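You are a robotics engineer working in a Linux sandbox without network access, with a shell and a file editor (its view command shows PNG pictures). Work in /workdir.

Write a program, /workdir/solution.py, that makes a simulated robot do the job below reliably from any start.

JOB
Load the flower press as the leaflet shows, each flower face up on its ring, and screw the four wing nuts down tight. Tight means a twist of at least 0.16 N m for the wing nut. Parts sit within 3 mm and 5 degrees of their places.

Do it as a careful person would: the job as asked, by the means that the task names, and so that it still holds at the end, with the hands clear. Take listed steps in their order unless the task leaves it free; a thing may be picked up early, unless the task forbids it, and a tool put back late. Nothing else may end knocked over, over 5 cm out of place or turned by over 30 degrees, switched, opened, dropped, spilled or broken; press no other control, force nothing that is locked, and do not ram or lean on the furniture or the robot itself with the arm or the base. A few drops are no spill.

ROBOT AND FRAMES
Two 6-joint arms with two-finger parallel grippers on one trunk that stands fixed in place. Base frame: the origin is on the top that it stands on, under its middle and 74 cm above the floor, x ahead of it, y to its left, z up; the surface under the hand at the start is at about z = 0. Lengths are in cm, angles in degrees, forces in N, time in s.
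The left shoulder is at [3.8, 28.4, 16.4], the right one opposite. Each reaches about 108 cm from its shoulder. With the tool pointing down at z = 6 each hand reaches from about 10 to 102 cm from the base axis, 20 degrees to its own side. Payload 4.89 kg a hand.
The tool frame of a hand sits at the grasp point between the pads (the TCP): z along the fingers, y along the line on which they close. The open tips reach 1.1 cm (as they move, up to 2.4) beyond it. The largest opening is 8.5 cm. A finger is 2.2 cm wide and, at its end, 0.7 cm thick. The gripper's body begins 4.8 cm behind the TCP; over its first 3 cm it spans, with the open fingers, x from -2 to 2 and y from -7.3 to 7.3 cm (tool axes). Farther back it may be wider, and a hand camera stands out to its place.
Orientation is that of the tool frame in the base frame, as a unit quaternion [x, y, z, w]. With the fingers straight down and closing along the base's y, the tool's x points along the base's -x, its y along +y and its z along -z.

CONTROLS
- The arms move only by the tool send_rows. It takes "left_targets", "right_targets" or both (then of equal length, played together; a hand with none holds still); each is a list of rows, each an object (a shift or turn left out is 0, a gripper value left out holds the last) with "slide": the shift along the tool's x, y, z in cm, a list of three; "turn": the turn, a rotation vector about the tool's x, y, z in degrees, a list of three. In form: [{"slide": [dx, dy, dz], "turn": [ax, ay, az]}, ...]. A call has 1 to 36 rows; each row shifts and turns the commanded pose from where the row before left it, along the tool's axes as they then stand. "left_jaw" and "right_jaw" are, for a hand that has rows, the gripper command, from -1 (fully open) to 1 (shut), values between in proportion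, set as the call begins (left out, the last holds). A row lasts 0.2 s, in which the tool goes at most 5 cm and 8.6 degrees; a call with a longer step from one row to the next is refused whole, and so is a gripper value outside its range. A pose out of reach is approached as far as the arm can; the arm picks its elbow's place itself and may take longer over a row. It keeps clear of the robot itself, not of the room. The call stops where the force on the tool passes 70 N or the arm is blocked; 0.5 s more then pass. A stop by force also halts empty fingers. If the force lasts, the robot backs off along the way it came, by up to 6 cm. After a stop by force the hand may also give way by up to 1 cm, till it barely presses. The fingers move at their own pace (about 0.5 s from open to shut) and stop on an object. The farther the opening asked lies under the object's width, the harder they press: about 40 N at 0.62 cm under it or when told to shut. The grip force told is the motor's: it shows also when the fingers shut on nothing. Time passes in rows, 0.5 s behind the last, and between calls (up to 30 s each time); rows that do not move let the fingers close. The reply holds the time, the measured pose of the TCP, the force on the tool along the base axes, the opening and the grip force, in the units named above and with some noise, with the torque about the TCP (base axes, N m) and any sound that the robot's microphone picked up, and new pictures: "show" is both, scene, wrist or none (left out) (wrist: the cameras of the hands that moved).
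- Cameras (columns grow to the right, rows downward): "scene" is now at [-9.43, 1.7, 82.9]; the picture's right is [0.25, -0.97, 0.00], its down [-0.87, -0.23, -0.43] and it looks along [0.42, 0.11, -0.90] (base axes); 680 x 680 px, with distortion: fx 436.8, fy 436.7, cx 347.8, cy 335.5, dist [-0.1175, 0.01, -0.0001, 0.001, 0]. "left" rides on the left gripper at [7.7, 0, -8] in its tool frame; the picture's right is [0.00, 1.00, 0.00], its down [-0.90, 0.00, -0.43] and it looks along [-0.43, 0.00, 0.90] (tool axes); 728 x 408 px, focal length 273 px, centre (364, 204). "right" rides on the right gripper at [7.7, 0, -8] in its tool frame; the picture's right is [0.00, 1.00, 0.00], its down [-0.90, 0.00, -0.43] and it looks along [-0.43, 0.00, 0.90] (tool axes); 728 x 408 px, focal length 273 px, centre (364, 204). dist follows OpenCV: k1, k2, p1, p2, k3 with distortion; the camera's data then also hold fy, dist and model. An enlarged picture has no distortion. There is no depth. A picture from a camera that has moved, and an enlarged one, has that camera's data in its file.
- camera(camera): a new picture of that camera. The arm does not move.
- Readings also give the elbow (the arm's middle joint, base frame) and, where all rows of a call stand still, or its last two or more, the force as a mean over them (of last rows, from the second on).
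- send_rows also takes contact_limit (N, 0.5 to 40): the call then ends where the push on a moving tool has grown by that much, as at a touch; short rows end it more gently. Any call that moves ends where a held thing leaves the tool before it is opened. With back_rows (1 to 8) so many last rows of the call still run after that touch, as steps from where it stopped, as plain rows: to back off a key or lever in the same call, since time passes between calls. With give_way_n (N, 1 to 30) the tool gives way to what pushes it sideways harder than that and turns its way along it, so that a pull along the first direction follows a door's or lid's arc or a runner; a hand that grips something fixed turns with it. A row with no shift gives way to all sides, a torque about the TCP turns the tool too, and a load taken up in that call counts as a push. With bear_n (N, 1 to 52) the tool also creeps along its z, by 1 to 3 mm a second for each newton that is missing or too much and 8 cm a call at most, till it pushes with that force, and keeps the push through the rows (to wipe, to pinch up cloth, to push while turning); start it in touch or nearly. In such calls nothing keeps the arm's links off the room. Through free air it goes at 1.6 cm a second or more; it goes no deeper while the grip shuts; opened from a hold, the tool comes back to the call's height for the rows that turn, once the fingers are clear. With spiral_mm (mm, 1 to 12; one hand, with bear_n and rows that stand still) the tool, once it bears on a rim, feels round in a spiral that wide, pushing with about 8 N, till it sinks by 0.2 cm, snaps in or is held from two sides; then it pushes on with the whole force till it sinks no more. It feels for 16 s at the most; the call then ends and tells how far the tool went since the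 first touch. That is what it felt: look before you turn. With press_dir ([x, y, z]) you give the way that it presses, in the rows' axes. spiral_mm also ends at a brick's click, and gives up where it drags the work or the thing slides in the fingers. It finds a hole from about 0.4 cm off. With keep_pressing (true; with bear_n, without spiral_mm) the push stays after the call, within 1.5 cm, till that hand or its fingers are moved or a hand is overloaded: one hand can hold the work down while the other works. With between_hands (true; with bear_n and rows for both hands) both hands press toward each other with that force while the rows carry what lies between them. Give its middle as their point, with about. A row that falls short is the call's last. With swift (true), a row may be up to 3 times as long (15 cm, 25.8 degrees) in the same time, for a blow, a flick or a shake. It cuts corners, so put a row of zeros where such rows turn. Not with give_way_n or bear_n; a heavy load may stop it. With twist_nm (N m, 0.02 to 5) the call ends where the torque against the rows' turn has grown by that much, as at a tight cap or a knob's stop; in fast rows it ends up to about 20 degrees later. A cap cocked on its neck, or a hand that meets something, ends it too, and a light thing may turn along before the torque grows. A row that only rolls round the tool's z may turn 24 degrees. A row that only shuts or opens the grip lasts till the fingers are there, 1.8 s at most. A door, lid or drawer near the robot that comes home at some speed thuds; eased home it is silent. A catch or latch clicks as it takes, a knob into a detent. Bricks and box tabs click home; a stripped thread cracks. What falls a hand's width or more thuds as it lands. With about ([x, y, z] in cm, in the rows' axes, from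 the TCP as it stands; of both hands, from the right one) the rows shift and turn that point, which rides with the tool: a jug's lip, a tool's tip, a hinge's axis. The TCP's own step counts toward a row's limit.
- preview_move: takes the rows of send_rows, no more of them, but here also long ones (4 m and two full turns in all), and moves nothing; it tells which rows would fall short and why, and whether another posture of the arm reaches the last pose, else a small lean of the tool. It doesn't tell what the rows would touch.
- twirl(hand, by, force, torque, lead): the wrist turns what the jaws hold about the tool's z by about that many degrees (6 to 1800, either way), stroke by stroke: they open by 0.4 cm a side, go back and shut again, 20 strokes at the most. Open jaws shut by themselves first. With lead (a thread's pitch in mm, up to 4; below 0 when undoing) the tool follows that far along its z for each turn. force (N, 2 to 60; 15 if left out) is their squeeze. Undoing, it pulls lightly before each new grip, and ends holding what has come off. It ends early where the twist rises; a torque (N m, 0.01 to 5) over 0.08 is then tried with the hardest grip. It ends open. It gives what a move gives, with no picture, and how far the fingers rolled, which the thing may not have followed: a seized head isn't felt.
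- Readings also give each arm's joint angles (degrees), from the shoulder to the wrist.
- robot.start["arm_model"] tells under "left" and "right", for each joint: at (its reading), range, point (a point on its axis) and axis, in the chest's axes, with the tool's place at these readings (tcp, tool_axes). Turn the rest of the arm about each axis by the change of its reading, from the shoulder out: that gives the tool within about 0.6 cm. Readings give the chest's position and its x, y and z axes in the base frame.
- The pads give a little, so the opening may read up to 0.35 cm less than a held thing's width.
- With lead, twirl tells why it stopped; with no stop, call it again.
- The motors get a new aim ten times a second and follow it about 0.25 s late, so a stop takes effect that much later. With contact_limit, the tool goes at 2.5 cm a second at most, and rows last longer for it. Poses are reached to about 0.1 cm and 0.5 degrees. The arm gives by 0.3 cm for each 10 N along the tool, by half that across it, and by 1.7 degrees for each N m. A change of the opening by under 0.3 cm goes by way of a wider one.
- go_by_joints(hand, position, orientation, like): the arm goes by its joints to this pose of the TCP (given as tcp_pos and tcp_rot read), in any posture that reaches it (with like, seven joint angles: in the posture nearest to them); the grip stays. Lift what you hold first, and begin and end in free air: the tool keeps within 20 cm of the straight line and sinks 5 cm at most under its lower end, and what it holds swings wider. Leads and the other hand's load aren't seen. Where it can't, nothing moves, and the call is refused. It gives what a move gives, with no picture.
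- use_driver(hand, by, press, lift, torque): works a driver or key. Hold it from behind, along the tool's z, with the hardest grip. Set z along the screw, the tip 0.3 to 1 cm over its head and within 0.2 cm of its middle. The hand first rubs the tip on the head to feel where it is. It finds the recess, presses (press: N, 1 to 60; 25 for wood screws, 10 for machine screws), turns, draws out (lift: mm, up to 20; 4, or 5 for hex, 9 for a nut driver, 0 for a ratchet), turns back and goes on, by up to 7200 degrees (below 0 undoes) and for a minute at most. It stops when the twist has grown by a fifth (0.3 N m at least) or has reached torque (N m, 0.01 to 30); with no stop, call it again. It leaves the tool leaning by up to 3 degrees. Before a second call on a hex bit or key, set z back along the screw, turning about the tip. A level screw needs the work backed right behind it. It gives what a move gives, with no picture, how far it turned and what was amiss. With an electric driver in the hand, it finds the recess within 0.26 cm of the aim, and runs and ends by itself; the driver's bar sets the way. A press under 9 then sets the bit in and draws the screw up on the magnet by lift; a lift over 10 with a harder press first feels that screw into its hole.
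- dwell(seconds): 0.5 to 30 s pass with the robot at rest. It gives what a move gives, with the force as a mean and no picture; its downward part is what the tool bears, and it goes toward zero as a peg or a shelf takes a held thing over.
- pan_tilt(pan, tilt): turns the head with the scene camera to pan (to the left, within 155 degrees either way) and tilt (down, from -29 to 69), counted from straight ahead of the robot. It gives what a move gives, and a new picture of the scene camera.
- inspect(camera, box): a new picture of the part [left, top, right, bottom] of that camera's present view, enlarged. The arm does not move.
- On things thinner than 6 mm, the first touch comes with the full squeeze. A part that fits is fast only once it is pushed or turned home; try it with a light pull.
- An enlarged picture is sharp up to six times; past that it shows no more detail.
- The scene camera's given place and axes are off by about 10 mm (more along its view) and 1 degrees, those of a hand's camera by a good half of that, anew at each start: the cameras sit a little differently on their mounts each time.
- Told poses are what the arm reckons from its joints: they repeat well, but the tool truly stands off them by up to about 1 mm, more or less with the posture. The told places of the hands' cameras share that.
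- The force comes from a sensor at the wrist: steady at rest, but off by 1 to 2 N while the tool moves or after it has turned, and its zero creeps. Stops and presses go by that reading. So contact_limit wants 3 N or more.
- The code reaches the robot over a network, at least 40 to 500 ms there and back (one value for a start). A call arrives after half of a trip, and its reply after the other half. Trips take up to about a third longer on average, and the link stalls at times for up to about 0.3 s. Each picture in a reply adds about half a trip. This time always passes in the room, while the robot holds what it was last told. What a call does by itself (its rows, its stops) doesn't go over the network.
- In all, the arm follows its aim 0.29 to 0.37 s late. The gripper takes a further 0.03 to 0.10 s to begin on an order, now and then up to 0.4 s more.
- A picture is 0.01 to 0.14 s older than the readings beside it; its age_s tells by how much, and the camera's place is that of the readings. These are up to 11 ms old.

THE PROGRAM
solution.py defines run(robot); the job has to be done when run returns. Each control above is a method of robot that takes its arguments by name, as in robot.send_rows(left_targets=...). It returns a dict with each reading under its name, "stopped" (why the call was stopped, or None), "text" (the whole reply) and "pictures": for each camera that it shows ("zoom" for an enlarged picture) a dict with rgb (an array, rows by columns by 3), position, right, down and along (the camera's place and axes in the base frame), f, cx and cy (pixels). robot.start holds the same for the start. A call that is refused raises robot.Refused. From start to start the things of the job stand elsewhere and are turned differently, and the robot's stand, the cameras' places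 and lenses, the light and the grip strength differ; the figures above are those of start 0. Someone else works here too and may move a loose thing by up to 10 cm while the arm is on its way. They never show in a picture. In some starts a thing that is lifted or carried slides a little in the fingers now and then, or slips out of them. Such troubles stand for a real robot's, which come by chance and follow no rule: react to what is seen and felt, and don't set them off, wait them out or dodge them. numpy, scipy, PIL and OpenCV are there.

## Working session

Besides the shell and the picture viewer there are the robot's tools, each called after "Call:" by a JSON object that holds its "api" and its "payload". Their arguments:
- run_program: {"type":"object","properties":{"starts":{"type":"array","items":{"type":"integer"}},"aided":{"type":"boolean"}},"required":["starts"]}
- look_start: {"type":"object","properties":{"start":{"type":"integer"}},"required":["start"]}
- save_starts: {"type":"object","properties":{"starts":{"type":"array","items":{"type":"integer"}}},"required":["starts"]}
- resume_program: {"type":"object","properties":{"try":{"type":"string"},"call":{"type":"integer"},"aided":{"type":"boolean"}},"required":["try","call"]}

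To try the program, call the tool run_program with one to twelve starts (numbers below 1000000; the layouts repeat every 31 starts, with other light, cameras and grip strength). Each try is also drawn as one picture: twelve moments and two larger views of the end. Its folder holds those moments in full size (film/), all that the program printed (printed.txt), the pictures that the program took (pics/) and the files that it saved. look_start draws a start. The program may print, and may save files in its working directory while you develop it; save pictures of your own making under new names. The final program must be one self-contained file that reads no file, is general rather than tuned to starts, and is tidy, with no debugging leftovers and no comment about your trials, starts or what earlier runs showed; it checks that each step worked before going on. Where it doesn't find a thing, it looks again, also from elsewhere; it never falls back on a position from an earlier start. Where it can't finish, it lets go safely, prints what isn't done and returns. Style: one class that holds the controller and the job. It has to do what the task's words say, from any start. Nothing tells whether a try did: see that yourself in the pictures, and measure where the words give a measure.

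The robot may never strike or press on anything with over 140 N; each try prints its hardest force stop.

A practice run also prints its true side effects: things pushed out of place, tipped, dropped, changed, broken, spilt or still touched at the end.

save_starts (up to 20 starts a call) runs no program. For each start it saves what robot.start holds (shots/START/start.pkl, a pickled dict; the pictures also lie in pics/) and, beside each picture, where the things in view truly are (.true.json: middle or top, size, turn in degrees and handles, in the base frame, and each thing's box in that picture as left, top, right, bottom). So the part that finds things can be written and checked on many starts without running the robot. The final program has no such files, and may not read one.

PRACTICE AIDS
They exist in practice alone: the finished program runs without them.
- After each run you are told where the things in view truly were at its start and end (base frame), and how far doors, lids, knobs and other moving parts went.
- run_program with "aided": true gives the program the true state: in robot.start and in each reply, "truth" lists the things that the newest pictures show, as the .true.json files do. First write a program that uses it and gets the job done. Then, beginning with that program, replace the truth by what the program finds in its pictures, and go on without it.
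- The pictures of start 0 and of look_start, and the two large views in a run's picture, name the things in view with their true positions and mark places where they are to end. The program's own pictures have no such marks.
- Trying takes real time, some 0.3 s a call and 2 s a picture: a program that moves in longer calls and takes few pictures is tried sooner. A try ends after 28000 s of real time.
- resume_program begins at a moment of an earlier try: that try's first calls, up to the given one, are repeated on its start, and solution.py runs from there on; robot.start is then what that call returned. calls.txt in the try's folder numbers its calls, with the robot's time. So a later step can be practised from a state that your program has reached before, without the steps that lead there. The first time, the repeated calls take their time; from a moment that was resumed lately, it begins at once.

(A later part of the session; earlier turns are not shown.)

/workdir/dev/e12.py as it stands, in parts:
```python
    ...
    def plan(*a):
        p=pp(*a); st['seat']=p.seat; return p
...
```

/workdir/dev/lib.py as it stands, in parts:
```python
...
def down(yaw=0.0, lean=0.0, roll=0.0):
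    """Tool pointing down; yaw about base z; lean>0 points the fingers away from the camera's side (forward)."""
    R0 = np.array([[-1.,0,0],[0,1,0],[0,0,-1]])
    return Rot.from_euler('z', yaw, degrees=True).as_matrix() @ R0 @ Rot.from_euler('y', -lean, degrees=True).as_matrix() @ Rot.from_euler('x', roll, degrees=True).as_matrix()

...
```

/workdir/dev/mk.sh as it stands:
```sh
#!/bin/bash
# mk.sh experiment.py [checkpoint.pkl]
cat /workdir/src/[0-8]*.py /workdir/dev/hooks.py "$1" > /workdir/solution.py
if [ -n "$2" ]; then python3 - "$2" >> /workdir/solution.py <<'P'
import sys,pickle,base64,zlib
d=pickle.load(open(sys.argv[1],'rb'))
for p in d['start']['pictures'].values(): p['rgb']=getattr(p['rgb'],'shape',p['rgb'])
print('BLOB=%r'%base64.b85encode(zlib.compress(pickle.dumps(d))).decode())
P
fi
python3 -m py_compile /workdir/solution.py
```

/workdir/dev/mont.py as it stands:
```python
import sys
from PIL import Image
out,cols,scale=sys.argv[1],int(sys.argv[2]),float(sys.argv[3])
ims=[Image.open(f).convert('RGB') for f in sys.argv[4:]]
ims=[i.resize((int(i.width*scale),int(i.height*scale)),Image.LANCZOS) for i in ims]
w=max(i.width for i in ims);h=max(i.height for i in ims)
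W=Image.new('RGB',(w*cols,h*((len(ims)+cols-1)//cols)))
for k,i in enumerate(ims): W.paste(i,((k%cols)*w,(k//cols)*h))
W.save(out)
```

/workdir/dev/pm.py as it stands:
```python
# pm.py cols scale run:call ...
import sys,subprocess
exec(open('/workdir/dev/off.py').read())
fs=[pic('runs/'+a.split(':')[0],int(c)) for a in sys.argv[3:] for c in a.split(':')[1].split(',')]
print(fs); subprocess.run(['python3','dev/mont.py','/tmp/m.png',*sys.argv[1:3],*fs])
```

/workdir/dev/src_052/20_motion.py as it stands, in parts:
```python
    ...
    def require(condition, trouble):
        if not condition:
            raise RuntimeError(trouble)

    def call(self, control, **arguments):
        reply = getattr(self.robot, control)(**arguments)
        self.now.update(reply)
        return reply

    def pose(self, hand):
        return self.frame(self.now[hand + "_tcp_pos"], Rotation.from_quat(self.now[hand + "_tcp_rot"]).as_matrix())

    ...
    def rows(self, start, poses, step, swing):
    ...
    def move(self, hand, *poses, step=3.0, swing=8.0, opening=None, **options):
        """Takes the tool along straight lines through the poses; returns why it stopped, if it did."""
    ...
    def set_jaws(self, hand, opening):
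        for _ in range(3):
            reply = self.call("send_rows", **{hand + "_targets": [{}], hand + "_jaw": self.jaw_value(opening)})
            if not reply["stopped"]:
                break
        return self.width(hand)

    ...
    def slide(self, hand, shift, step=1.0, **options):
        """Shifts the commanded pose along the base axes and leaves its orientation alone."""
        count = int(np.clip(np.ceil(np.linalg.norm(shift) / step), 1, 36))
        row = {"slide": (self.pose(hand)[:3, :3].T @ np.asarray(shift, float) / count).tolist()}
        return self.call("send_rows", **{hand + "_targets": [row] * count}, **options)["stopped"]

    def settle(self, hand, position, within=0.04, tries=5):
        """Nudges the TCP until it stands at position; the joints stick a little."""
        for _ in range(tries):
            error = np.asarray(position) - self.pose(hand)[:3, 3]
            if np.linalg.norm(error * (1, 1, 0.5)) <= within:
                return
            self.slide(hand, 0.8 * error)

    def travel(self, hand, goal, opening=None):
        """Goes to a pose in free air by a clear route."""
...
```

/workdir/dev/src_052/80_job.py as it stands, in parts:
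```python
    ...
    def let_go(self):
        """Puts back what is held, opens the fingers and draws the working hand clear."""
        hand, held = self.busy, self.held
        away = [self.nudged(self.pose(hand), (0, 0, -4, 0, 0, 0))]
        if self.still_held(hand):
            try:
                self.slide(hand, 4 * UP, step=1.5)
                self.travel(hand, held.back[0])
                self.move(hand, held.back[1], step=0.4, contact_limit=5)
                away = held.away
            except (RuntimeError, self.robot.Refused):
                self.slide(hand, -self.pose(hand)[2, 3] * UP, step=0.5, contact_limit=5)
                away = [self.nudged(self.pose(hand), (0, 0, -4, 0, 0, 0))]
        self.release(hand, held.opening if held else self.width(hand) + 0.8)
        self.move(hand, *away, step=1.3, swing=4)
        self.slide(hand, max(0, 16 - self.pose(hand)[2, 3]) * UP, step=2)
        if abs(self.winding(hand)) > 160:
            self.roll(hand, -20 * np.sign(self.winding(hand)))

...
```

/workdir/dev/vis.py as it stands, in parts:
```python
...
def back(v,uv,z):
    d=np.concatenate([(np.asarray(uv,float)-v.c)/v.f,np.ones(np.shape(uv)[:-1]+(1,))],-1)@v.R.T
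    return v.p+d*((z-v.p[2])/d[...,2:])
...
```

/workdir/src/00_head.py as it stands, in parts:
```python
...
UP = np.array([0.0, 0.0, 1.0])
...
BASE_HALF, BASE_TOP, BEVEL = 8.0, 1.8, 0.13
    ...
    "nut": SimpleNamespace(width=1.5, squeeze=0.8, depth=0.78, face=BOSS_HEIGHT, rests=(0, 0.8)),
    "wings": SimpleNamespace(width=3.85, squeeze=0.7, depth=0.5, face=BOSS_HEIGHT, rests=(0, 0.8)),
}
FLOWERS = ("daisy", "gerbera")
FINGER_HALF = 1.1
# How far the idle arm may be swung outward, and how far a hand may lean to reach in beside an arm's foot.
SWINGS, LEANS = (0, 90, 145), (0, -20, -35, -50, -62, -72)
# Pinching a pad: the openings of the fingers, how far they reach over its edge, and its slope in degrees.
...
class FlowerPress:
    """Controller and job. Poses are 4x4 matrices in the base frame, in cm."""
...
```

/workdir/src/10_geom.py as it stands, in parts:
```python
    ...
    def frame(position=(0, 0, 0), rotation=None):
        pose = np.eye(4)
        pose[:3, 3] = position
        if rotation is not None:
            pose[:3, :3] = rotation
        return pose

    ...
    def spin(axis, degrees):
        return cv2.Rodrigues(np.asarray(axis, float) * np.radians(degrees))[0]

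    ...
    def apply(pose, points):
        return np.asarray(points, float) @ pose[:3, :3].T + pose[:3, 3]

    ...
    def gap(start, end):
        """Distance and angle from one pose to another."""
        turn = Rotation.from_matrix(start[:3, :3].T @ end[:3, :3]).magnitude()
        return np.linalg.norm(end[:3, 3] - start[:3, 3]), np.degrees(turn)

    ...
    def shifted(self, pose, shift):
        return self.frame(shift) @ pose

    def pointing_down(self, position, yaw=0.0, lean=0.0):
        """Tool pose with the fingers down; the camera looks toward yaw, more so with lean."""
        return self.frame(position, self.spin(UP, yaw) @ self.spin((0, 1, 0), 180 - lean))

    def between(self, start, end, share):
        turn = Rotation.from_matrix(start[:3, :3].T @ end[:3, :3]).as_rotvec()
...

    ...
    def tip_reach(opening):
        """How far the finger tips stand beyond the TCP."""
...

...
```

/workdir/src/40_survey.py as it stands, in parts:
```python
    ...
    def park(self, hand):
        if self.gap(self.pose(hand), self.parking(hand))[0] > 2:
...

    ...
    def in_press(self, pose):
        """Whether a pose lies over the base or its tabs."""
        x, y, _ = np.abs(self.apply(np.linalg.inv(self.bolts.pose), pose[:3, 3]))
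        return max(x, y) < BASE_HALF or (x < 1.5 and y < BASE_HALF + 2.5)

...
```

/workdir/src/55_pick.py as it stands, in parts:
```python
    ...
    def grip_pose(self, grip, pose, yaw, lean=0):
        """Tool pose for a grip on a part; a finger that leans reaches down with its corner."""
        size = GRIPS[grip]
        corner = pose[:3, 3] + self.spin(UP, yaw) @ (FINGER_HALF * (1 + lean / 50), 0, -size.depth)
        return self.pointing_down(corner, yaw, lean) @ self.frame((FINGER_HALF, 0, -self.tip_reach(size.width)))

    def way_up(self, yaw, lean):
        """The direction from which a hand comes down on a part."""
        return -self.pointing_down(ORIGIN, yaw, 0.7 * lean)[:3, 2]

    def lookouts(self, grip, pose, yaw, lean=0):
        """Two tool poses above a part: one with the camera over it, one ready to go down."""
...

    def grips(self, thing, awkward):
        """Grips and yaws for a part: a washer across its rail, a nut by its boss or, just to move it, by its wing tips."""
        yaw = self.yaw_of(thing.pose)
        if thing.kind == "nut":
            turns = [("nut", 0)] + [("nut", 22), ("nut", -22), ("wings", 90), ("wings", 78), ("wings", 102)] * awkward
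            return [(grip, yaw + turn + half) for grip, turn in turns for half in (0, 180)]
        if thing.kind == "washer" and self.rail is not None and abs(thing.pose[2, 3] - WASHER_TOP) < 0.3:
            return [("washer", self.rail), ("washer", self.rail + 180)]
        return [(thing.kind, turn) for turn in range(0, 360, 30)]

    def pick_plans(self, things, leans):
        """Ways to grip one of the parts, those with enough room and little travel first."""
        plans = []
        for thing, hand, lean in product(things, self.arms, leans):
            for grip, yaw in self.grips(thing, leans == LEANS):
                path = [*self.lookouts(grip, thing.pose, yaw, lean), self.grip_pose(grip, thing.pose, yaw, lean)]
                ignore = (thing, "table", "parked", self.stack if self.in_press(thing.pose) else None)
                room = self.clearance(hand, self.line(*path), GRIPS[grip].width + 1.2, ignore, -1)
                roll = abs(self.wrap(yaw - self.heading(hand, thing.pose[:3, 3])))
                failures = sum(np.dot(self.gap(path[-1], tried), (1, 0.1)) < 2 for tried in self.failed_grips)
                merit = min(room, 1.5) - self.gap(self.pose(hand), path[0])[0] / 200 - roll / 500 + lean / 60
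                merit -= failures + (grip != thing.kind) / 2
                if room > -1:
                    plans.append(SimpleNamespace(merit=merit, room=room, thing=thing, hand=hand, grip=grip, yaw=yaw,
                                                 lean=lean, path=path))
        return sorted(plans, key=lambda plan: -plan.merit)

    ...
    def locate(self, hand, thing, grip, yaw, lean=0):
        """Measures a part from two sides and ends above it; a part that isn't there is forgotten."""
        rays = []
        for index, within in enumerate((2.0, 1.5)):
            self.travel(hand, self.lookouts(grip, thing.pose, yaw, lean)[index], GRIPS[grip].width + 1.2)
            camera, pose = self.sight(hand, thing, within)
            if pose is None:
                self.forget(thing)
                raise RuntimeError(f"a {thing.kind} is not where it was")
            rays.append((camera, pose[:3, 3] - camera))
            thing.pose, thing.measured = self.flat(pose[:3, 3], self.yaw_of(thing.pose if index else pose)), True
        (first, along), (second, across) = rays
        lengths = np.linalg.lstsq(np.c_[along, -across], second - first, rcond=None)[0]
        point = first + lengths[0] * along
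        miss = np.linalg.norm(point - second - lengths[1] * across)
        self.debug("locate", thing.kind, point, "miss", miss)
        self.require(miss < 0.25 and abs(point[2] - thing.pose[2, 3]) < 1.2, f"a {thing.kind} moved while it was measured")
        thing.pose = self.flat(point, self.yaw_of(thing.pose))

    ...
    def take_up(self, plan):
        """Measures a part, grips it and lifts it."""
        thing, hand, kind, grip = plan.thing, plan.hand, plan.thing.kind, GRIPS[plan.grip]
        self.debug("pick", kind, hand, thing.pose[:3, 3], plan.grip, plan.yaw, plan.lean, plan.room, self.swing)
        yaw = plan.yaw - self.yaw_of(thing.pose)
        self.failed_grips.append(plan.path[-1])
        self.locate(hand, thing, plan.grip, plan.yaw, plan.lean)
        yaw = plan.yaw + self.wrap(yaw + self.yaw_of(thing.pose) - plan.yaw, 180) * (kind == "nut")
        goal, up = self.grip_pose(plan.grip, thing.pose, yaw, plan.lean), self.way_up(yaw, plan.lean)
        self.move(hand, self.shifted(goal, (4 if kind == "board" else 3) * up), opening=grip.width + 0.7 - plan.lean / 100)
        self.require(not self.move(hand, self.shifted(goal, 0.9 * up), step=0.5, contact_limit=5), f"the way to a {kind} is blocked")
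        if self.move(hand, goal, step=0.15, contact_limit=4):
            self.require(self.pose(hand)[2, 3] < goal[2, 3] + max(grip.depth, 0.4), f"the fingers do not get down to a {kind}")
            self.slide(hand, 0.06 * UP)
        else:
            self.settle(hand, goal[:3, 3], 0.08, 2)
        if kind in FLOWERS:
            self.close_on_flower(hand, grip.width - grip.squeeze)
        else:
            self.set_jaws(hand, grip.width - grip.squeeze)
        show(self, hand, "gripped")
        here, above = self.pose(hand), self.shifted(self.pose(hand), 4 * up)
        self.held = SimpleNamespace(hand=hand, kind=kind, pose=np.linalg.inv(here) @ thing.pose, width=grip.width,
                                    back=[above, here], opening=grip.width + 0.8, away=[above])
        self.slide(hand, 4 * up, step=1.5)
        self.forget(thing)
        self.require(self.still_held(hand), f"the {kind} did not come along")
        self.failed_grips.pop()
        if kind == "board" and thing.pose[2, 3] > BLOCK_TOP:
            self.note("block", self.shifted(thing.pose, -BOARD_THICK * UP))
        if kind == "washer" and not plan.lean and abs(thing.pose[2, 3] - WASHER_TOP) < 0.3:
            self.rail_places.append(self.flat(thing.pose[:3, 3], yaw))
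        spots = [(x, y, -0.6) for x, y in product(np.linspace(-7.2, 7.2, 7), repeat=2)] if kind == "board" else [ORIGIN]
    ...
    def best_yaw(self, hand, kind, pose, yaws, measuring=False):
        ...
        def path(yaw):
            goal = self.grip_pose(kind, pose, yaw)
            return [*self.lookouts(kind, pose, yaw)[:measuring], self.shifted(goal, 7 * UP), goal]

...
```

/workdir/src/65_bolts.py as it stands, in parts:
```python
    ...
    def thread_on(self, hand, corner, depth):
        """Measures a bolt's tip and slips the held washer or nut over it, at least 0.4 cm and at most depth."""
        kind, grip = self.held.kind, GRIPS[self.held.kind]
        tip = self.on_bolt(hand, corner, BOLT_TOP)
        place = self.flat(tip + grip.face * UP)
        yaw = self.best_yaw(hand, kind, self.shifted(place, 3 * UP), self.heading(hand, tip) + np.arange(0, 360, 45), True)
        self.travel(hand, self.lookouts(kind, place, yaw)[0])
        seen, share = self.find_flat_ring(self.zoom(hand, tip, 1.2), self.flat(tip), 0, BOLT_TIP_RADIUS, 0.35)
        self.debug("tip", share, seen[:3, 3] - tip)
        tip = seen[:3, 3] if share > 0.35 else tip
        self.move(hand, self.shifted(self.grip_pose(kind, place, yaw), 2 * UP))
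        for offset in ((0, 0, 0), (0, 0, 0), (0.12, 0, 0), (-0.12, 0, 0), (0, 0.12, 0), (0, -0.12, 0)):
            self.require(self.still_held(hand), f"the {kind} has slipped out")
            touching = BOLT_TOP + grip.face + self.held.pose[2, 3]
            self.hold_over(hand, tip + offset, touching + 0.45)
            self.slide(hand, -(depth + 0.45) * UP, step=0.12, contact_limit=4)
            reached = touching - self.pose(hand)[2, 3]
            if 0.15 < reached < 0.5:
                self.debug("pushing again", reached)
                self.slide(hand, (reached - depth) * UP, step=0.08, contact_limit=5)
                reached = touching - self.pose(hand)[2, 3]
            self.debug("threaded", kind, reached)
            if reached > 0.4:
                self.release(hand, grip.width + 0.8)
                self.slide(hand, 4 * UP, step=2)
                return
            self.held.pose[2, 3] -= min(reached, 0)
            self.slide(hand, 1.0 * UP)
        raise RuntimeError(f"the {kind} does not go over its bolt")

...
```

```bash
cd /workdir && sed -n '/^#613 /,/^#621 /p;/^#640 /,/^#645 /p;/^#665 /,/^#666 /p;/^#727 /,/^#732 /p' runs/054_start1/text.txt | cut -c1-400;  python3 dev/pm.py 3 0.7 054_start1:611,614,661,664,683,726
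```

```text
#613 send_rows {'right_targets': 4, 'right_jaw': -0.18823529411764706} r=[19.49, -37.35, 5.82] j=[-10.8, 8.2, 0.0, 137.9, 85.1, 105.1, -8.1] w=5.06 F=[1.7, 1.4, 0.0] right joints allow a turn about the tool's z of: [180.0, -160.0]
#614 inspect {'camera': 'right', 'box': [219, 176, 505, 336]} 2.55 times; it has an f, cx and cy of its own
#615 send_rows {'right_targets': 2, 'right_jaw': -0.2164705882352942} r=[18.3, -36.95, 4.66] j=[-3.7, 9.2, 0.0, 139.9, 88.8, 108.2, -10.0] w=5.15 F=[1.5, 1.3, -0.3] right joints allow a turn about the tool's z of: [180.0, -160.0]
#616 send_rows {'right_targets': 5, 'contact_limit': 5} r=[17.28, -37.12, 3.53] j=[-4.2, 10.4, 0.0, 141.8, 91.6, 108.6, -10.1] w=5.15 F=[-0.6, 0.4, -0.7] right hand out of reach, approached as far as the arm can: row 5 (row 5: the arm would meet the robot's body; short by 0.4 cm and 0.0 degrees) | right joints allow a turn about the tool's z of: [0.0, -20.0]
#617 send_rows {'right_targets': 10, 'contact_limit': 4} r=[17.29, -37.12, 3.54] j=[-4.2, 10.5, 0.0, 141.7, 91.6, 108.6, -10.1] w=5.15 F=[0.2, -0.5, 0.0] right joints allow a turn about the tool's z of: [0.0, -20.0]
#618 send_rows {'right_targets': 2} r=[17.29, -37.12, 3.54] j=[-4.2, 10.5, 0.0, 141.7, 91.6, 108.6, -10.1] w=5.15 F=[0.3, -0.3, 0.3] right hand out of reach, approached as far as the arm can: row 1 (row 1: the arm would meet the robot's body; short by 0.6 cm and 0.0 degrees) | right joints allow a turn about the tool's z of: [0.0, -20.0]
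#619 send_rows {'right_targets': 2} r=[17.29, -37.12, 3.54] j=[-4.2, 10.5, 0.0, 141.7, 91.6, 108.6, -10.1] w=5.15 F=[0.3, -0.5, 0.0] right hand out of reach, approached as far as the arm can: row 1 (row 1: the arm would meet the robot's body; short by 0.6 cm and 0.0 degrees) | right joints allow a turn about the tool's z of: [0.0, -20.0]
#620 send_rows {'right_targets': 1, 'right_jaw': 0.2588235294117647} r=[17.29, -37.12, 3.54] j=[-4.2, 10.5, 0.0, 141.7, 91.6, 108.6, -10.1] w=3.17 F=[0.1, -0.4, -0.1] left_mean force: [2.18, 3.11, -4.5] | right_mean force: [0.22, -0.53, 0.1] | right joints allow a turn about the tool's z of: [0.0, -10.0]
#621 send_rows {'right_targets': 3} r=[19.89, -36.34, 6.44] j=[-2.5, 8.3, 0.0, 136.2, 83.9, 107.2, -9.3] w=3.17 F=[0.0, -0.6, -0.3] right joints allow a turn about the tool's z of: [180.0, -160.0]
#640 send_rows {'right_targets': 1, 'right_jaw': -0.18823529411764706} r=[17.82, -37.16, 5.14] j=[-6.3, -3.7, 0.0, 145.4, 94.0, 107.5, -15.4] w=5.09 F=[0.7, -0.6, 0.2] right joints allow a turn about the tool's z of: [10.0, -30.0]
#641 send_rows {'right_targets': 5, 'contact_limit': 5} r=[17.3, -37.26, 4.38] j=[-6.6, -3.2, 0.0, 146.7, 96.0, 107.8, -15.6] w=5.09 F=[-0.6, 0.1, 0.0] right hand out of reach, approached as far as the arm can: row 3 (row 3: the arm would meet the robot's body; short by 0.4 cm and 0.0 degrees) | right joints allow a turn about the tool's z of: [0.0, -10.0]
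#642 send_rows {'right_targets': 15, 'contact_limit': 4} r=[17.3, -37.26, 4.39] j=[-6.6, -3.2, 0.0, 146.7, 96.0, 107.8, -15.6] w=5.09 F=[0.2, -0.1, 0.0] right joints allow a turn about the tool's z of: [0.0, -10.0]
#643 send_rows {'right_targets': 2} r=[17.3, -37.26, 4.39] j=[-6.6, -3.2, 0.0, 146.7, 96.0, 107.8, -15.6] w=5.09 F=[0.0, 0.0, -0.4] right hand out of reach, approached as far as the arm can: row 1 (row 1: the arm would meet the robot's body; short by 0.9 cm and 0.0 degrees) | right joints allow a turn about the tool's z of: [0.0, -10.0]
#644 send_rows {'right_targets': 2} r=[17.3, -37.26, 4.39] j=[-6.6, -3.2, 0.0, 146.7, 96.0, 107.8, -15.6] w=5.09 F=[0.0, -0.1, 0.0] right hand out of reach, approached as far as the arm can: row 1 (row 1: the arm would meet the robot's body; short by 0.9 cm and 0.0 degrees) | right joints allow a turn about the tool's z of: [0.0, -10.0]
#645 send_rows {'right_targets': 1, 'right_jaw': 0.2588235294117647} r=[17.3, -37.26, 4.38] j=[-6.6, -3.2, 0.0, 146.7, 96.0, 107.8, -15.6] w=3.17 F=[0.1, -0.1, -0.6] left_mean force: [2.21, 3.29, -3.88] | right_mean force: [0.07, -0.1, -0.17] | right joints allow a turn about the tool's z of: [0.0, -10.0]
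#665 send_rows {'right_targets': 2, 'right_jaw': -0.24} r=[18.54, -37.36, 3.82] j=[-8.3, 19.5, 0.0, 136.0, 84.4, 106.8, -5.5] w=5.28 F=[0.7, 0.9, 0.0] right joints allow a turn about the tool's z of: [180.0, -170.0]
#666 send_rows {'right_targets': 5, 'contact_limit': 5} r=[17.84, -37.53, 3.29] j=[-8.8, 19.7, 0.0, 137.4, 86.2, 107.3, -5.7] w=5.28 F=[-0.8, -0.4, 0.6] right hand out of reach, approached as far as the arm can: row 4 (row 4: the arm would meet the robot's body; short by 0.4 cm and 0.0 degrees) | right joints allow a turn about the tool's z of: [0.0, -100.0] | stopped in row 5 (right hand): the fo
#727 send_rows {'right_targets': 1, 'right_jaw': -0.24} r=[18.62, -37.0, 4.04] j=[-4.0, 19.3, 0.0, 135.6, 84.0, 108.1, -6.3] w=5.28 F=[-0.7, -0.6, 0.0] right joints allow a turn about the tool's z of: [180.0, -160.0]
#728 send_rows {'right_targets': 5, 'contact_limit': 5} r=[17.4, -37.31, 3.05] j=[-4.7, 20.1, 0.0, 137.8, 87.0, 108.8, -6.6] w=5.28 F=[0.1, 0.0, 0.3] right hand out of reach, approached as far as the arm can: row 5 (row 5: the arm would meet the robot's body; short by 0.4 cm and 0.0 degrees) | right joints allow a turn about the tool's z of: [0.0, -90.0]
#729 send_rows {'right_targets': 10, 'contact_limit': 4} r=[17.4, -37.3, 3.05] j=[-4.7, 20.0, 0.0, 137.8, 87.0, 108.8, -6.6] w=5.28 F=[-0.1, 0.2, 0.1] right joints allow a turn about the tool's z of: [0.0, -90.0]
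#730 send_rows {'right_targets': 2} r=[17.4, -37.3, 3.05] j=[-4.7, 20.0, 0.0, 137.8, 87.0, 108.8, -6.6] w=5.28 F=[-0.2, 0.1, -0.2] right hand out of reach, approached as far as the arm can: row 1 (row 1: the arm would meet the robot's body; short by 0.6 cm and 0.0 degrees) | right joints allow a turn about the tool's z of: [0.0, -90.0]
#731 send_rows {'right_targets': 2} r=[17.4, -37.3, 3.05] j=[-4.7, 20.0, 0.0, 137.8, 87.0, 108.8, -6.6] w=5.28 F=[-0.2, 0.2, -0.1] right hand out of reach, approached as far as the arm can: row 1 (row 1: the arm would meet the robot's body; short by 0.6 cm and 0.0 degrees) | right joints allow a turn about the tool's z of: [0.0, -90.0]
#732 send_rows {'right_targets': 1, 'right_jaw': 0.2588235294117647} r=[17.4, -37.3, 3.05] j=[-4.7, 20.1, 0.0, 137.8, 87.0, 108.8, -6.6] w=3.17 F=[-0.5, 0.3, 0.1] left_mean force: [-0.98, -2.89, -1.17] | right_mean force: [-0.21, 0.32, -0.08] | right joints allow a turn about the tool's z of: [0.0, -100.0]
['runs/054_start1/pics/663_zoom.png', 'runs/054_start1/pics/666_zoom.png', 'runs/054_start1/pics/714_zoom.png', 'runs/054_start1/pics/717_zoom.png', 'runs/054_start1/pics/737_zoom.png', 'runs/054_start1/pics/781_zoom.png']
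```

View /tmp/m.png

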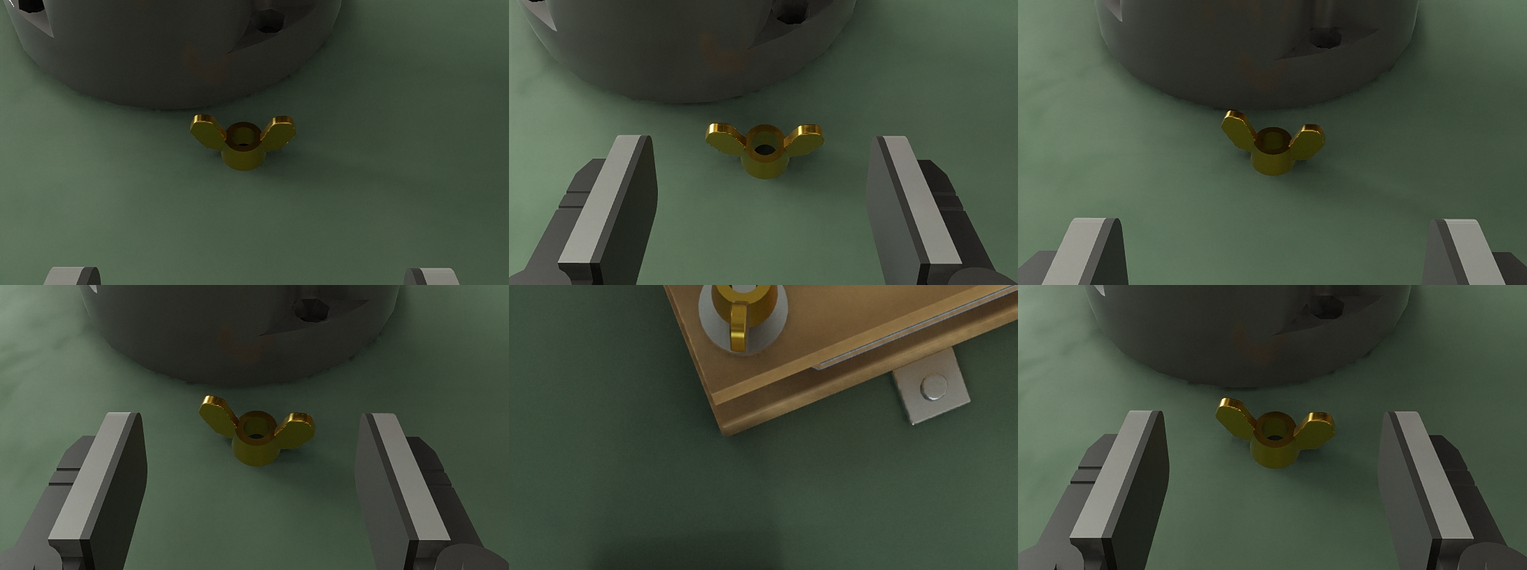

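```bash
cd /workdir && cat > dev/e61.py <<'E'

import re
def run(robot):
    s=FlowerPress(robot)
    for h in s.arms: s.slide(h,(0,0,max(0,38-s.pose(h)[2,3])),step=4)
    foot=s.arms['right'].points[0]*(1,1,0)
    hand='right'; s.park('left'); s.park('right')
    s.boxes=lambda ignore,b=s.boxes: b(("table",))
    th=-25
    for lean,z,opening in [(-62,0.3,1.0),(-62,0.3,2.4),(-62,0.3,4.6),(-62,0.3,8.5),(-62,1.5,4.6),(-62,4,4.6),(-72,0.3,2.4),(-72,0.3,4.6),(-72,0.3,8.5),(-78,0.5,4.6),(-50,0.3,4.6),(-35,0.3,4.6)]:
        def P(r):
            c=foot+s.spin(UP,th)@(r,0,z)
            return s.pointing_down(c,th,lean)@s.frame((FINGER_HALF,0,-s.tip_reach(opening)))
        try:
            s.travel(hand,s.shifted(P(15),3*UP),opening); s.set_jaws(hand,opening)
            st=s.move(hand,P(14),step=1,contact_limit=6)
            if st: print(lean,z,opening,'touch',s.pose(hand)[:3,3]); continue
            rs=np.arange(13.5,5.9,-0.5)
            t=s.call('preview_move',**{hand+'_targets':s.rows(s.pose(hand),[P(r) for r in rs],np.inf,np.inf)})['text']
            m=re.search(r'\(row (\d+): ([^)]*)',t)
            st=s.move(hand,P(7.5),step=0.5,contact_limit=5)
            p=s.pose(hand); low=s.apply(p,(-FINGER_HALF,0,s.tip_reach(opening)))
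            m2=re.search(r'\(row (\d+): ([^)]*)',s.now['text'])
            print(lean,z,opening,'preview',m and (rs[int(m[1])-1],m[2][19:60]),'real low r %.2f z %.2f tcp r %.2f'%(np.hypot(*(low-foot)[:2]),low[2],np.hypot(*(p[:3,3]-foot)[:2])),m2 and m2[0][:70],st and st[:60])
            s.move(hand,s.shifted(P(15),3*UP))
        except RuntimeError as e: print(lean,z,opening,e)
E
dev/mk.sh dev/e61.py
```

```text
(no output)
```

Call:
{"api": "run_program", "payload": {"starts": [1]}}

```text
start 1: the program ran to its end; ended at 101 s after 81 calls; force stops 0; side effects: none; picture: runs/055_start1/film.png
truly, at the start (base frame, cm): blotter pad middle [21.0, 21.7, 2.9], turned -108.0 degrees; blotter pad middle [27.1, 46.5, 2.9], turned -72.0 degrees; blotter pad middle [49.8, 29.8, 2.9], turned -77.0 degrees; daisy head middle [45.7, 9.1, 2.3], turned -86.0 degrees; daisy head middle [46.2, 2.0, 2.3], turned -86.0 degrees; daisy head middle [46.6, -5.2, 2.3], turned -86.0 degrees; daisy head middle [47.1, -12.4, 2.3], turned -86.0 degrees; gerbera head middle [47.5, -20.4, 2.3], turned -86.0 degrees; press top board middle [17.8, -13.2, 4.6], turned -108.0 degrees; washer middle [32.1, -34.3, 1.9], turned -100.0 degrees; washer middle [37.0, -35.2, 1.9], turned -100.0 degrees; washer middle [41.9, -36.0, 1.9], turned -100.0 degrees; washer middle [46.8, -36.8, 1.9], turned -100.0 degrees; wing nut middle [34.1, -16.5, 1.0], turned -32.0 degrees; leaflet middle [62.2, -2.2, 13.3], turned -89.0 degrees; peg board middle [46.6, -5.6, 1.0], turned -86.0 degrees
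truly, at the end (base frame, cm): blotter pad middle [21.0, 21.7, 2.9], turned -108.0 degrees; blotter pad middle [27.1, 46.5, 2.9], turned -72.0 degrees; blotter pad middle [49.8, 29.8, 2.9], turned -77.0 degrees; daisy head middle [45.7, 9.1, 2.3], turned -86.0 degrees; daisy head middle [46.2, 2.0, 2.3], turned -86.0 degrees; daisy head middle [46.6, -5.2, 2.3], turned -86.0 degrees; daisy head middle [47.1, -12.4, 2.3], turned -86.0 degrees; gerbera head middle [47.5, -20.4, 2.3], turned -86.0 degrees; press top board middle [17.8, -13.2, 4.6], turned -108.0 degrees; washer middle [32.1, -34.3, 1.9], turned -100.0 degrees; washer middle [37.0, -35.2, 1.9], turned -100.0 degrees; washer middle [41.9, -36.0, 1.9], turned -100.0 degrees; washer middle [46.8, -36.8, 1.9], turned -100.0 degrees; wing nut middle [11.9, -30.8, 1.0], turned 92.0 degrees; wing nut middle [15.2, -37.8, 1.0], turned 96.0 degrees; wing nut middle [34.1, -16.5, 1.0], turned -32.0 degrees
-62 0.3 1.0 preview (np.float64(9.0), "the robot's body; short by 0.3 cm and 0.0") real low r 9.46 z 0.32 tcp r 11.07 (row 11: the arm would meet the robot's body; short by 0.5 cm and 0.0  None
-62 0.3 2.4 preview (np.float64(8.5), "the robot's body; short by 0.5 cm and 0.0") real low r 9.38 z 0.31 tcp r 10.96 (row 10: the arm would meet the robot's body; short by 0.4 cm and 0.0  None
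-62 0.3 4.6 preview (np.float64(8.5), "the robot's body; short by 0.5 cm and 0.0") real low r 9.28 z 0.26 tcp r 10.64 (row 11: the arm would meet the robot's body; short by 0.3 cm and 0.0  None
-62 0.3 8.5 preview (np.float64(8.0), "the robot's body; short by 0.4 cm and 0.0") real low r 8.55 z 0.26 tcp r 9.00 (row 13: the arm would meet the robot's body; short by 0.5 cm and 0.0  None
-62 1.5 4.6 preview (np.float64(10.5), "the robot's body; short by 0.5 cm and 0.0") real low r 11.27 z 1.44 tcp r 12.63 (row 7: the arm would meet the robot's body; short by 0.5 cm and 0.0 d None
-62 4 4.6 preview (np.float64(10.5), "the robot's body; short by 0.5 cm and 0.0") real low r 11.25 z 4.05 tcp r 12.62 (row 7: the arm would meet the robot's body; short by 0.5 cm and 0.0 d None
-72 0.3 2.4 touch [ 20.59 -48.79   2.5 ]
-72 0.3 4.6 touch [ 20.31 -48.7    2.56]
-72 0.3 8.5 touch [ 19.56 -48.33   2.47]
-78 0.5 4.6 touch [ 20.87 -48.97   3.51]
-50 0.3 4.6 preview (np.float64(9.5), "the robot's body; short by 0.5 cm and 0.0") real low r 10.17 z 0.32 tcp r 11.09 (row 9: the arm would meet the robot's body; short by 0.5 cm and 0.0 d None
-35 0.3 4.6 preview (np.float64(10.0), "the robot's body; short by 0.5 cm and 0.0") real low r 10.81 z 0.26 tcp r 11.14 (row 7: the arm would meet the robot's body; short by 0.3 cm and 0.0 d None
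```

```bash
cd /workdir && python3 - <<'E'
def sub(f,a,b,n=1):
    s=open(f).read(); assert s.count(a)>=1,(f,a); assert n!=1 or s.count(a)==1,(f,a,s.count(a)); open(f,'w').write(s.replace(a,b))
H,P,B,O,S='src/00_head.py','src/55_pick.py','src/65_bolts.py','src/60_board.py','src/40_survey.py'
sub(H,"(0, -20, -35, -50, -62, -72)","(0, -20, -35, -50, -62)")
sub(H,"width=3.85, squeeze=0.7, depth=0.5,","width=3.85, squeeze=0.7, depth=0.75,")
sub(S,"return max(x, y) < BASE_HALF or","return max(x, y) < BASE_HALF + 0.6 or")
s=open(P).read()
a=s.index("    def way_up("); b=s.index("    def grips(")
s=s[:a]+'''    def way_in(self, grip, pose, yaw, lean=0):
        """Tool poses that lead to a grip: with the camera over the part, ready to go down, nearly there, and there.

        A hand that leans far comes in level, since it can get closer to an arm's foot low down.
        """
        goal = self.grip_pose(grip, pose, yaw, lean)
        near = self.shifted(goal, self.spin(UP, yaw) @ ((2.4, 0, 0.1) if lean < -20 else (0, 0, 0.9)))
        ready = self.shifted(near, (7.1 if grip == "board" else 3.6) * UP)
        return [self.shifted(ready, self.spin(UP, yaw) @ (self.mounts["left"][0, 3], 0, 5)), ready, near, goal]

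'''+s[b:]
open(P,'w').write(s)
sub(P,"(FINGER_HALF * (1 + lean / 50), 0,","(FINGER_HALF * max(1 + lean / 50, -0.1), 0,")
sub(P,"path = [*self.lookouts(grip, thing.pose, yaw, lean), self.grip_pose(grip, thing.pose, yaw, lean)]","path = self.way_in(grip, thing.pose, yaw, lean)")
sub(P,"self.lookouts(grip, thing.pose, yaw, lean)[index]","self.way_in(grip, thing.pose, yaw, lean)[index]")
sub(P,"*self.lookouts(kind, pose, yaw)[:measuring]","*self.way_in(kind, pose, yaw)[:measuring]")
sub(B,"self.lookouts(kind, place, yaw)[0]","self.way_in(kind, place, yaw)[0]")
s=open(P).read()
a=s.index("        goal, up = self.grip_pose("); b=s.index("        if kind in FLOWERS:")
s=s[:a]+'''        *_, ready, near, goal = self.way_in(plan.grip, thing.pose, yaw, plan.lean)
        self.move(hand, self.between(ready, near, 0.5), opening=grip.width + 0.7 - plan.lean / 100)
        self.require(not self.move(hand, near, step=0.5, contact_limit=5), f"the way to a {kind} is blocked")
        touched = self.move(hand, goal, step=0.15, contact_limit=4)
        self.require(self.gap(self.pose(hand), goal)[0] < max(0.4, grip.depth if touched else 0),
                     f"the fingers do not get down to a {kind}")
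        if touched:
            self.slide(hand, 0.06 * UP)
        else:
            self.settle(hand, goal[:3, 3], 0.08, 2)
'''+s[b:]
open(P,'w').write(s)
sub(P,'''        here, above = self.pose(hand), self.shifted(self.pose(hand), 4 * up)
''','''        here = self.pose(hand)
        out = [self.shifted(here, near[:3, 3] - goal[:3, 3] + rise * UP) for rise in (0, 3.1)]
''')
sub(P,'''back=[above, here], opening=grip.width + 0.8, away=[above])
        self.slide(hand, 4 * up, step=1.5)''','''back=[*out[::-1], here], opening=grip.width + 0.8, away=out)
        self.move(hand, *out, step=1.3)''')
sub('src/80_job.py',"self.move(hand, held.back[1], step=0.4, contact_limit=5)","self.move(hand, *held.back[1:], step=0.4, contact_limit=5)")
E
grep -n "lookouts\|way_up" src/*.py; head -4 runs/052_start1/log.txt | tail -1 | cut -c1-900;  ls runs/054_start1/ck_s8*; dev/mk.sh dev/res.py runs/054_start1/ck_s8_*.pkl
```

```text
[135s #100] [('pot', 60, 52), ('leaflet', 52, -3), ('wall', 72, -2), ('stack', 31, 3), ('bolts', 31, 3), ('pad', 50, 30), ('pad', 27, 47), ('pad', 21, 22), ('board', 18, -13), ('daisy', 46, 9), ('daisy', 46, 2), ('daisy', 47, -5), ('daisy', 47, -12), ('gerbera', 48, -20), ('washer', 32, -34), ('washer', 37, -35), ('washer', 42, -36), ('washer', 47, -37), ('nut', 15, -37), ('nut', 26, -43), ('nut', 34, -16), ('nut', 12, -30), ('nut', 24, -5)] -9.801
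runs/054_start1/ck_s8_469.pkl
```

```bash
cd /workdir && head -3 runs/054_start1/calls.txt | cut -c1-150; tail -2 runs/054_start1/calls.txt | cut -c1-150
```

```text
1 1.0 s send_rows
2 2.1 s send_rows
3 2.3 s preview_move
737 927.9 s preview_move
738 930.9 s send_rows
```

Call:
{"api": "resume_program", "payload": {"try": "runs/054_start1", "call": 469}}

```text
start 1: the program ran to its end; ended at 2153 s after 1276 calls; force stops 0; side effects: none; picture: runs/056_start1/film.png
truly, at the start (base frame, cm): blotter pad middle [21.0, 21.7, 2.9], turned -108.0 degrees; blotter pad middle [27.1, 46.5, 2.9], turned -72.0 degrees; blotter pad middle [49.8, 29.8, 2.9], turned -77.0 degrees; daisy head middle [45.7, 9.1, 2.3], turned -86.0 degrees; daisy head middle [46.2, 2.0, 2.3], turned -86.0 degrees; daisy head middle [46.6, -5.2, 2.3], turned -86.0 degrees; daisy head middle [47.1, -12.4, 2.3], turned -86.0 degrees; gerbera head middle [47.5, -20.4, 2.3], turned -86.0 degrees; press top board middle [17.8, -13.2, 4.6], turned -108.0 degrees; washer middle [32.1, -34.3, 1.9], turned -100.0 degrees; washer middle [37.0, -35.2, 1.9], turned -100.0 degrees; washer middle [41.9, -36.0, 1.9], turned -100.0 degrees; washer middle [46.8, -36.8, 1.9], turned -100.0 degrees; wing nut middle [34.1, -16.5, 1.0], turned -32.0 degrees; leaflet middle [62.2, -2.2, 13.3], turned -89.0 degrees; peg board middle [46.6, -5.6, 1.0], turned -86.0 degrees
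truly, at the end (base frame, cm): blotter pad middle [30.7, 3.0, 2.1], turned -90.0 degrees; blotter pad middle [30.4, 3.0, 4.5], turned 0.0 degrees; blotter pad middle [30.5, 2.9, 3.3], turned -90.0 degrees; press top board middle [30.6, 3.0, 7.0], turned 180.0 degrees; washer middle [24.2, -3.2, 6.2], turned -25.0 degrees; washer middle [36.8, 9.2, 6.2], turned -31.0 degrees; washer middle [36.7, -3.2, 6.2], turned -38.0 degrees; washer middle [24.3, 9.3, 6.2], turned -19.0 degrees; wing nut middle [24.3, -3.2, 7.3], turned 73.0 degrees; wing nut middle [24.3, 9.2, 7.3], turned 80.0 degrees; wing nut middle [36.7, 9.2, 7.3], turned -111.0 degrees; wing nut middle [36.7, -3.2, 7.3], turned 63.0 degrees; rest block middle [27.1, 46.5, 1.3], turned -72.0 degrees; parts board middle [39.0, -38.3, 0.9], turned -100.0 degrees; clay plant pot middle [63.0, 55.0, 7.0], turned -90.0 degrees; rest block middle [49.8, 29.8, 1.3], turned -77.0 degrees
Trying again: the fingers do not get down to a nut
The press is loaded and its four wing nuts are tight.
```

```bash
cd /workdir; grep -v -E "brass|preview|sight|stroke" runs/056_start1/log.txt | cut -c1-170 | head -70
```

```text
[599s #474] pick nut right [ 34.15 -16.14   1.  ] nut 136.722 0 3.374 0
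[604s #480] locate nut [ 34.09 -16.48   0.92] miss 0.003
[612s #485] gripped right [34.05, -16.52, 2.63] F [0.0, 0.3, 1.4] T [-0.07, 0.05, -0.03] w 1.57 26.0 
[613s #487] in hand nut 0.881 [ 0.06  0.11  0.   -0.   -0.    0.  ]
[619s #491] tip 0.892 [0. 0. 0.]
[621s #493] in hand nut 0.866 [-0.01 -0.05 -0.   -0.    0.    0.  ]
[630s #499] threaded nut 0.688
[635s #506] pick nut right [ 12.14 -30.14   1.  ] nut 84.663 -35 1.791 0
[643s #512] locate nut [ 11.95 -30.8    0.9 ] miss 0.019
[652s #516] gripped right [11.99, -29.97, 2.64] F [-0.1, 0.9, 0.6] T [-0.09, 0.04, -0.01] w 1.57 28.1 
[654s #518] in hand nut 0.922 [ 0.04 -0.04  0.    0.   -0.    0.  ]
[656s #522] in hand nut 0.892 [-0.05  0.    0.   -0.   -0.   -0.  ]
[663s #527] pick nut right [ 17.71 -13.21   3.49] nut 72.164 0 0.318 0
[668s #533] locate nut [ 17.71 -13.13   3.5 ] miss 0.0
[675s #537] gripped right [17.72, -13.13, 5.08] F [-0.4, -0.1, 0.5] T [0.0, -0.06, 0.0] w 1.57 27.6 
[676s #539] in hand nut 0.848 [-0.06 -0.02  0.   -0.    0.    0.  ]
[680s #543] tip 0.924 [-0.03  0.    0.  ]
[682s #545] in hand nut 0.861 [ 0.02 -0.02  0.   -0.    0.    0.  ]
[690s #551] threaded nut 0.61
[695s #558] pick nut right [ 25.74 -43.3    1.  ] nut 308.567 -35 2.841 0
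[704s #564] locate nut [ 25.53 -43.78   0.98] miss 0.023
[713s #568] gripped right [26.2, -44.2, 2.78] F [0.4, -0.6, -0.4] T [0.08, 0.09, -0.01] w 1.47 24.3 
[715s #570] in hand nut 0.942 [-0.02  0.06  0.    0.   -0.   -0.  ]
[719s #574] in hand nut 0.98 [ 0.02 -0.03  0.    0.   -0.    0.  ]
[726s #579] pick nut right [ 17.8  -13.13   3.57] nut 140.018 0 0.397 0
[734s #585] locate nut [ 17.79 -13.15   3.42] miss 0.013
[741s #589] gripped right [17.81, -13.2, 5.09] F [-1.0, -1.0, 3.6] T [0.02, -0.02, 0.02] w 1.57 26.2 
[742s #591] in hand nut 0.913 [ 0.04  0.06  0.   -0.   -0.    0.  ]
[747s #595] tip 0.882 [-0.02 -0.02  0.  ]
[749s #597] in hand nut 0.86 [ 0.   -0.02  0.    0.    0.    0.  ]
[755s #600] threaded nut 0.683
[760s #607] pick nut right [ 15.47 -37.32   1.  ] nut 62.169 -50 0.55 0
[767s #613] locate nut [ 15.2  -37.82   0.94] miss 0.009
[776s #616] SETBACK the fingers do not get down to a nut
[788s #628] pick nut right [ 15.2  -37.82   0.94] wings 370.586 -62 1.037 0
[795s #634] locate nut [ 15.18 -37.86   0.96] miss 0.045
[805s #638] gripped right [16.41, -37.48, 2.16] F [-0.1, 0.2, 0.0] T [-0.02, 0.02, 0.03] w 3.84 22.8 
[807s #640] in hand nut 1.162 [ 0.02  0.06  0.    0.    0.   -0.  ]
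[810s #644] in hand nut 1.266 [-0.04 -0.02  0.   -0.   -0.    0.  ]
[817s #649] pick nut right [ 17.77 -13.18   3.53] nut 60.423 0 0.355 0
[823s #655] locate nut [ 17.81 -13.16   3.47] miss 0.017
[829s #659] gripped right [17.83, -13.14, 5.1] F [-0.4, 0.1, 1.1] T [-0.05, -0.01, -0.03] w 1.57 25.5 
[831s #661] in hand nut 0.847 [ 0.04  0.02  0.   -0.   -0.   -0.  ]
[835s #665] tip 0.923 [-0.05  0.    0.  ]
[837s #667] in hand nut 0.765 [-0.01  0.03  0.    0.   -0.   -0.  ]
[846s #673] threaded nut 0.671
[851s #679] checkpoint s9
[858s #691] locate nut [36.69  9.22  8.04] miss 0.013
[1048s #831] probe 65.9 [0.21 0.21 0.21 0.22 0.22 0.23 0.22 0.23 0.26] 0.22
[1089s #868] probe 46.9 [0.19 0.19 0.19 0.2  0.2  0.2  0.2  0.22 0.23] 0.19
[1134s #909] probe 54.9 [0.19 0.19 0.19 0.2  0.21 0.21 0.22 0.21 0.24] 0.21
[1162s #934] probe 4.8 [0.07 0.08 0.09 0.11 0.11 0.15 0.14 0.2  0.25] 0.11
[1169s #940] probe 17.0 [0.11 0.25 0.26 0.19 0.34 0.36] 0.12
[1170s #941] checkpoint s10
[1178s #953] locate nut [24.31 -3.19  7.97] miss 0.056
[1349s #1078] probe 63.3 [0.2  0.2  0.21 0.22 0.22 0.23 0.23 0.23 0.25] 0.21
[1394s #1119] probe 63.2 [0.2  0.21 0.22 0.23 0.23 0.24 0.21 0.24 0.25] 0.21
[1438s #1160] probe 66.4 [0.21 0.22 0.22 0.22 0.21 0.24 0.24 0.23 0.25] 0.21
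[1483s #1200] probe 61.2 [0.21 0.22 0.21 0.2  0.22 0.22 0.22 0.23 0.24] 0.2
[1511s #1225] probe 1.5 [0.07 0.08 0.1  0.12 0.14 0.17 0.19 0.23 0.27] 0.12
[1517s #1229] probe 12.6 [0.12 0.27 0.16 0.41] 0.13
[1518s #1230] checkpoint s11
[1526s #1242] locate nut [36.7  -3.17  8.  ] miss 0.012
[1714s #1381] probe 40.4 [0.19 0.17 0.18 0.19 0.19 0.2  0.22 0.21 0.23] 0.18
[1758s #1421] probe 45.3 [0.18 0.19 0.2  0.21 0.21 0.22 0.22 0.22 0.24] 0.2
[1805s #1464] probe 59.4 [0.21 0.21 0.21 0.22 0.23 0.23 0.23 0.23 0.25] 0.2
[1834s #1489] probe 4.3 [0.08 0.09 0.09 0.12 0.11 0.13 0.2  0.22 0.27] 0.11
[1839s #1494] probe 13.4 [0.11 0.27 0.3  0.34 0.38] 0.13
[1840s #1495] checkpoint s12
[1849s #1507] locate nut [24.3   9.21  8.01] miss 0.002
```

```bash
cd /workdir && dev/mk.sh dev/full.py && cp -r src dev/src_057
```

```text
(no output)
```

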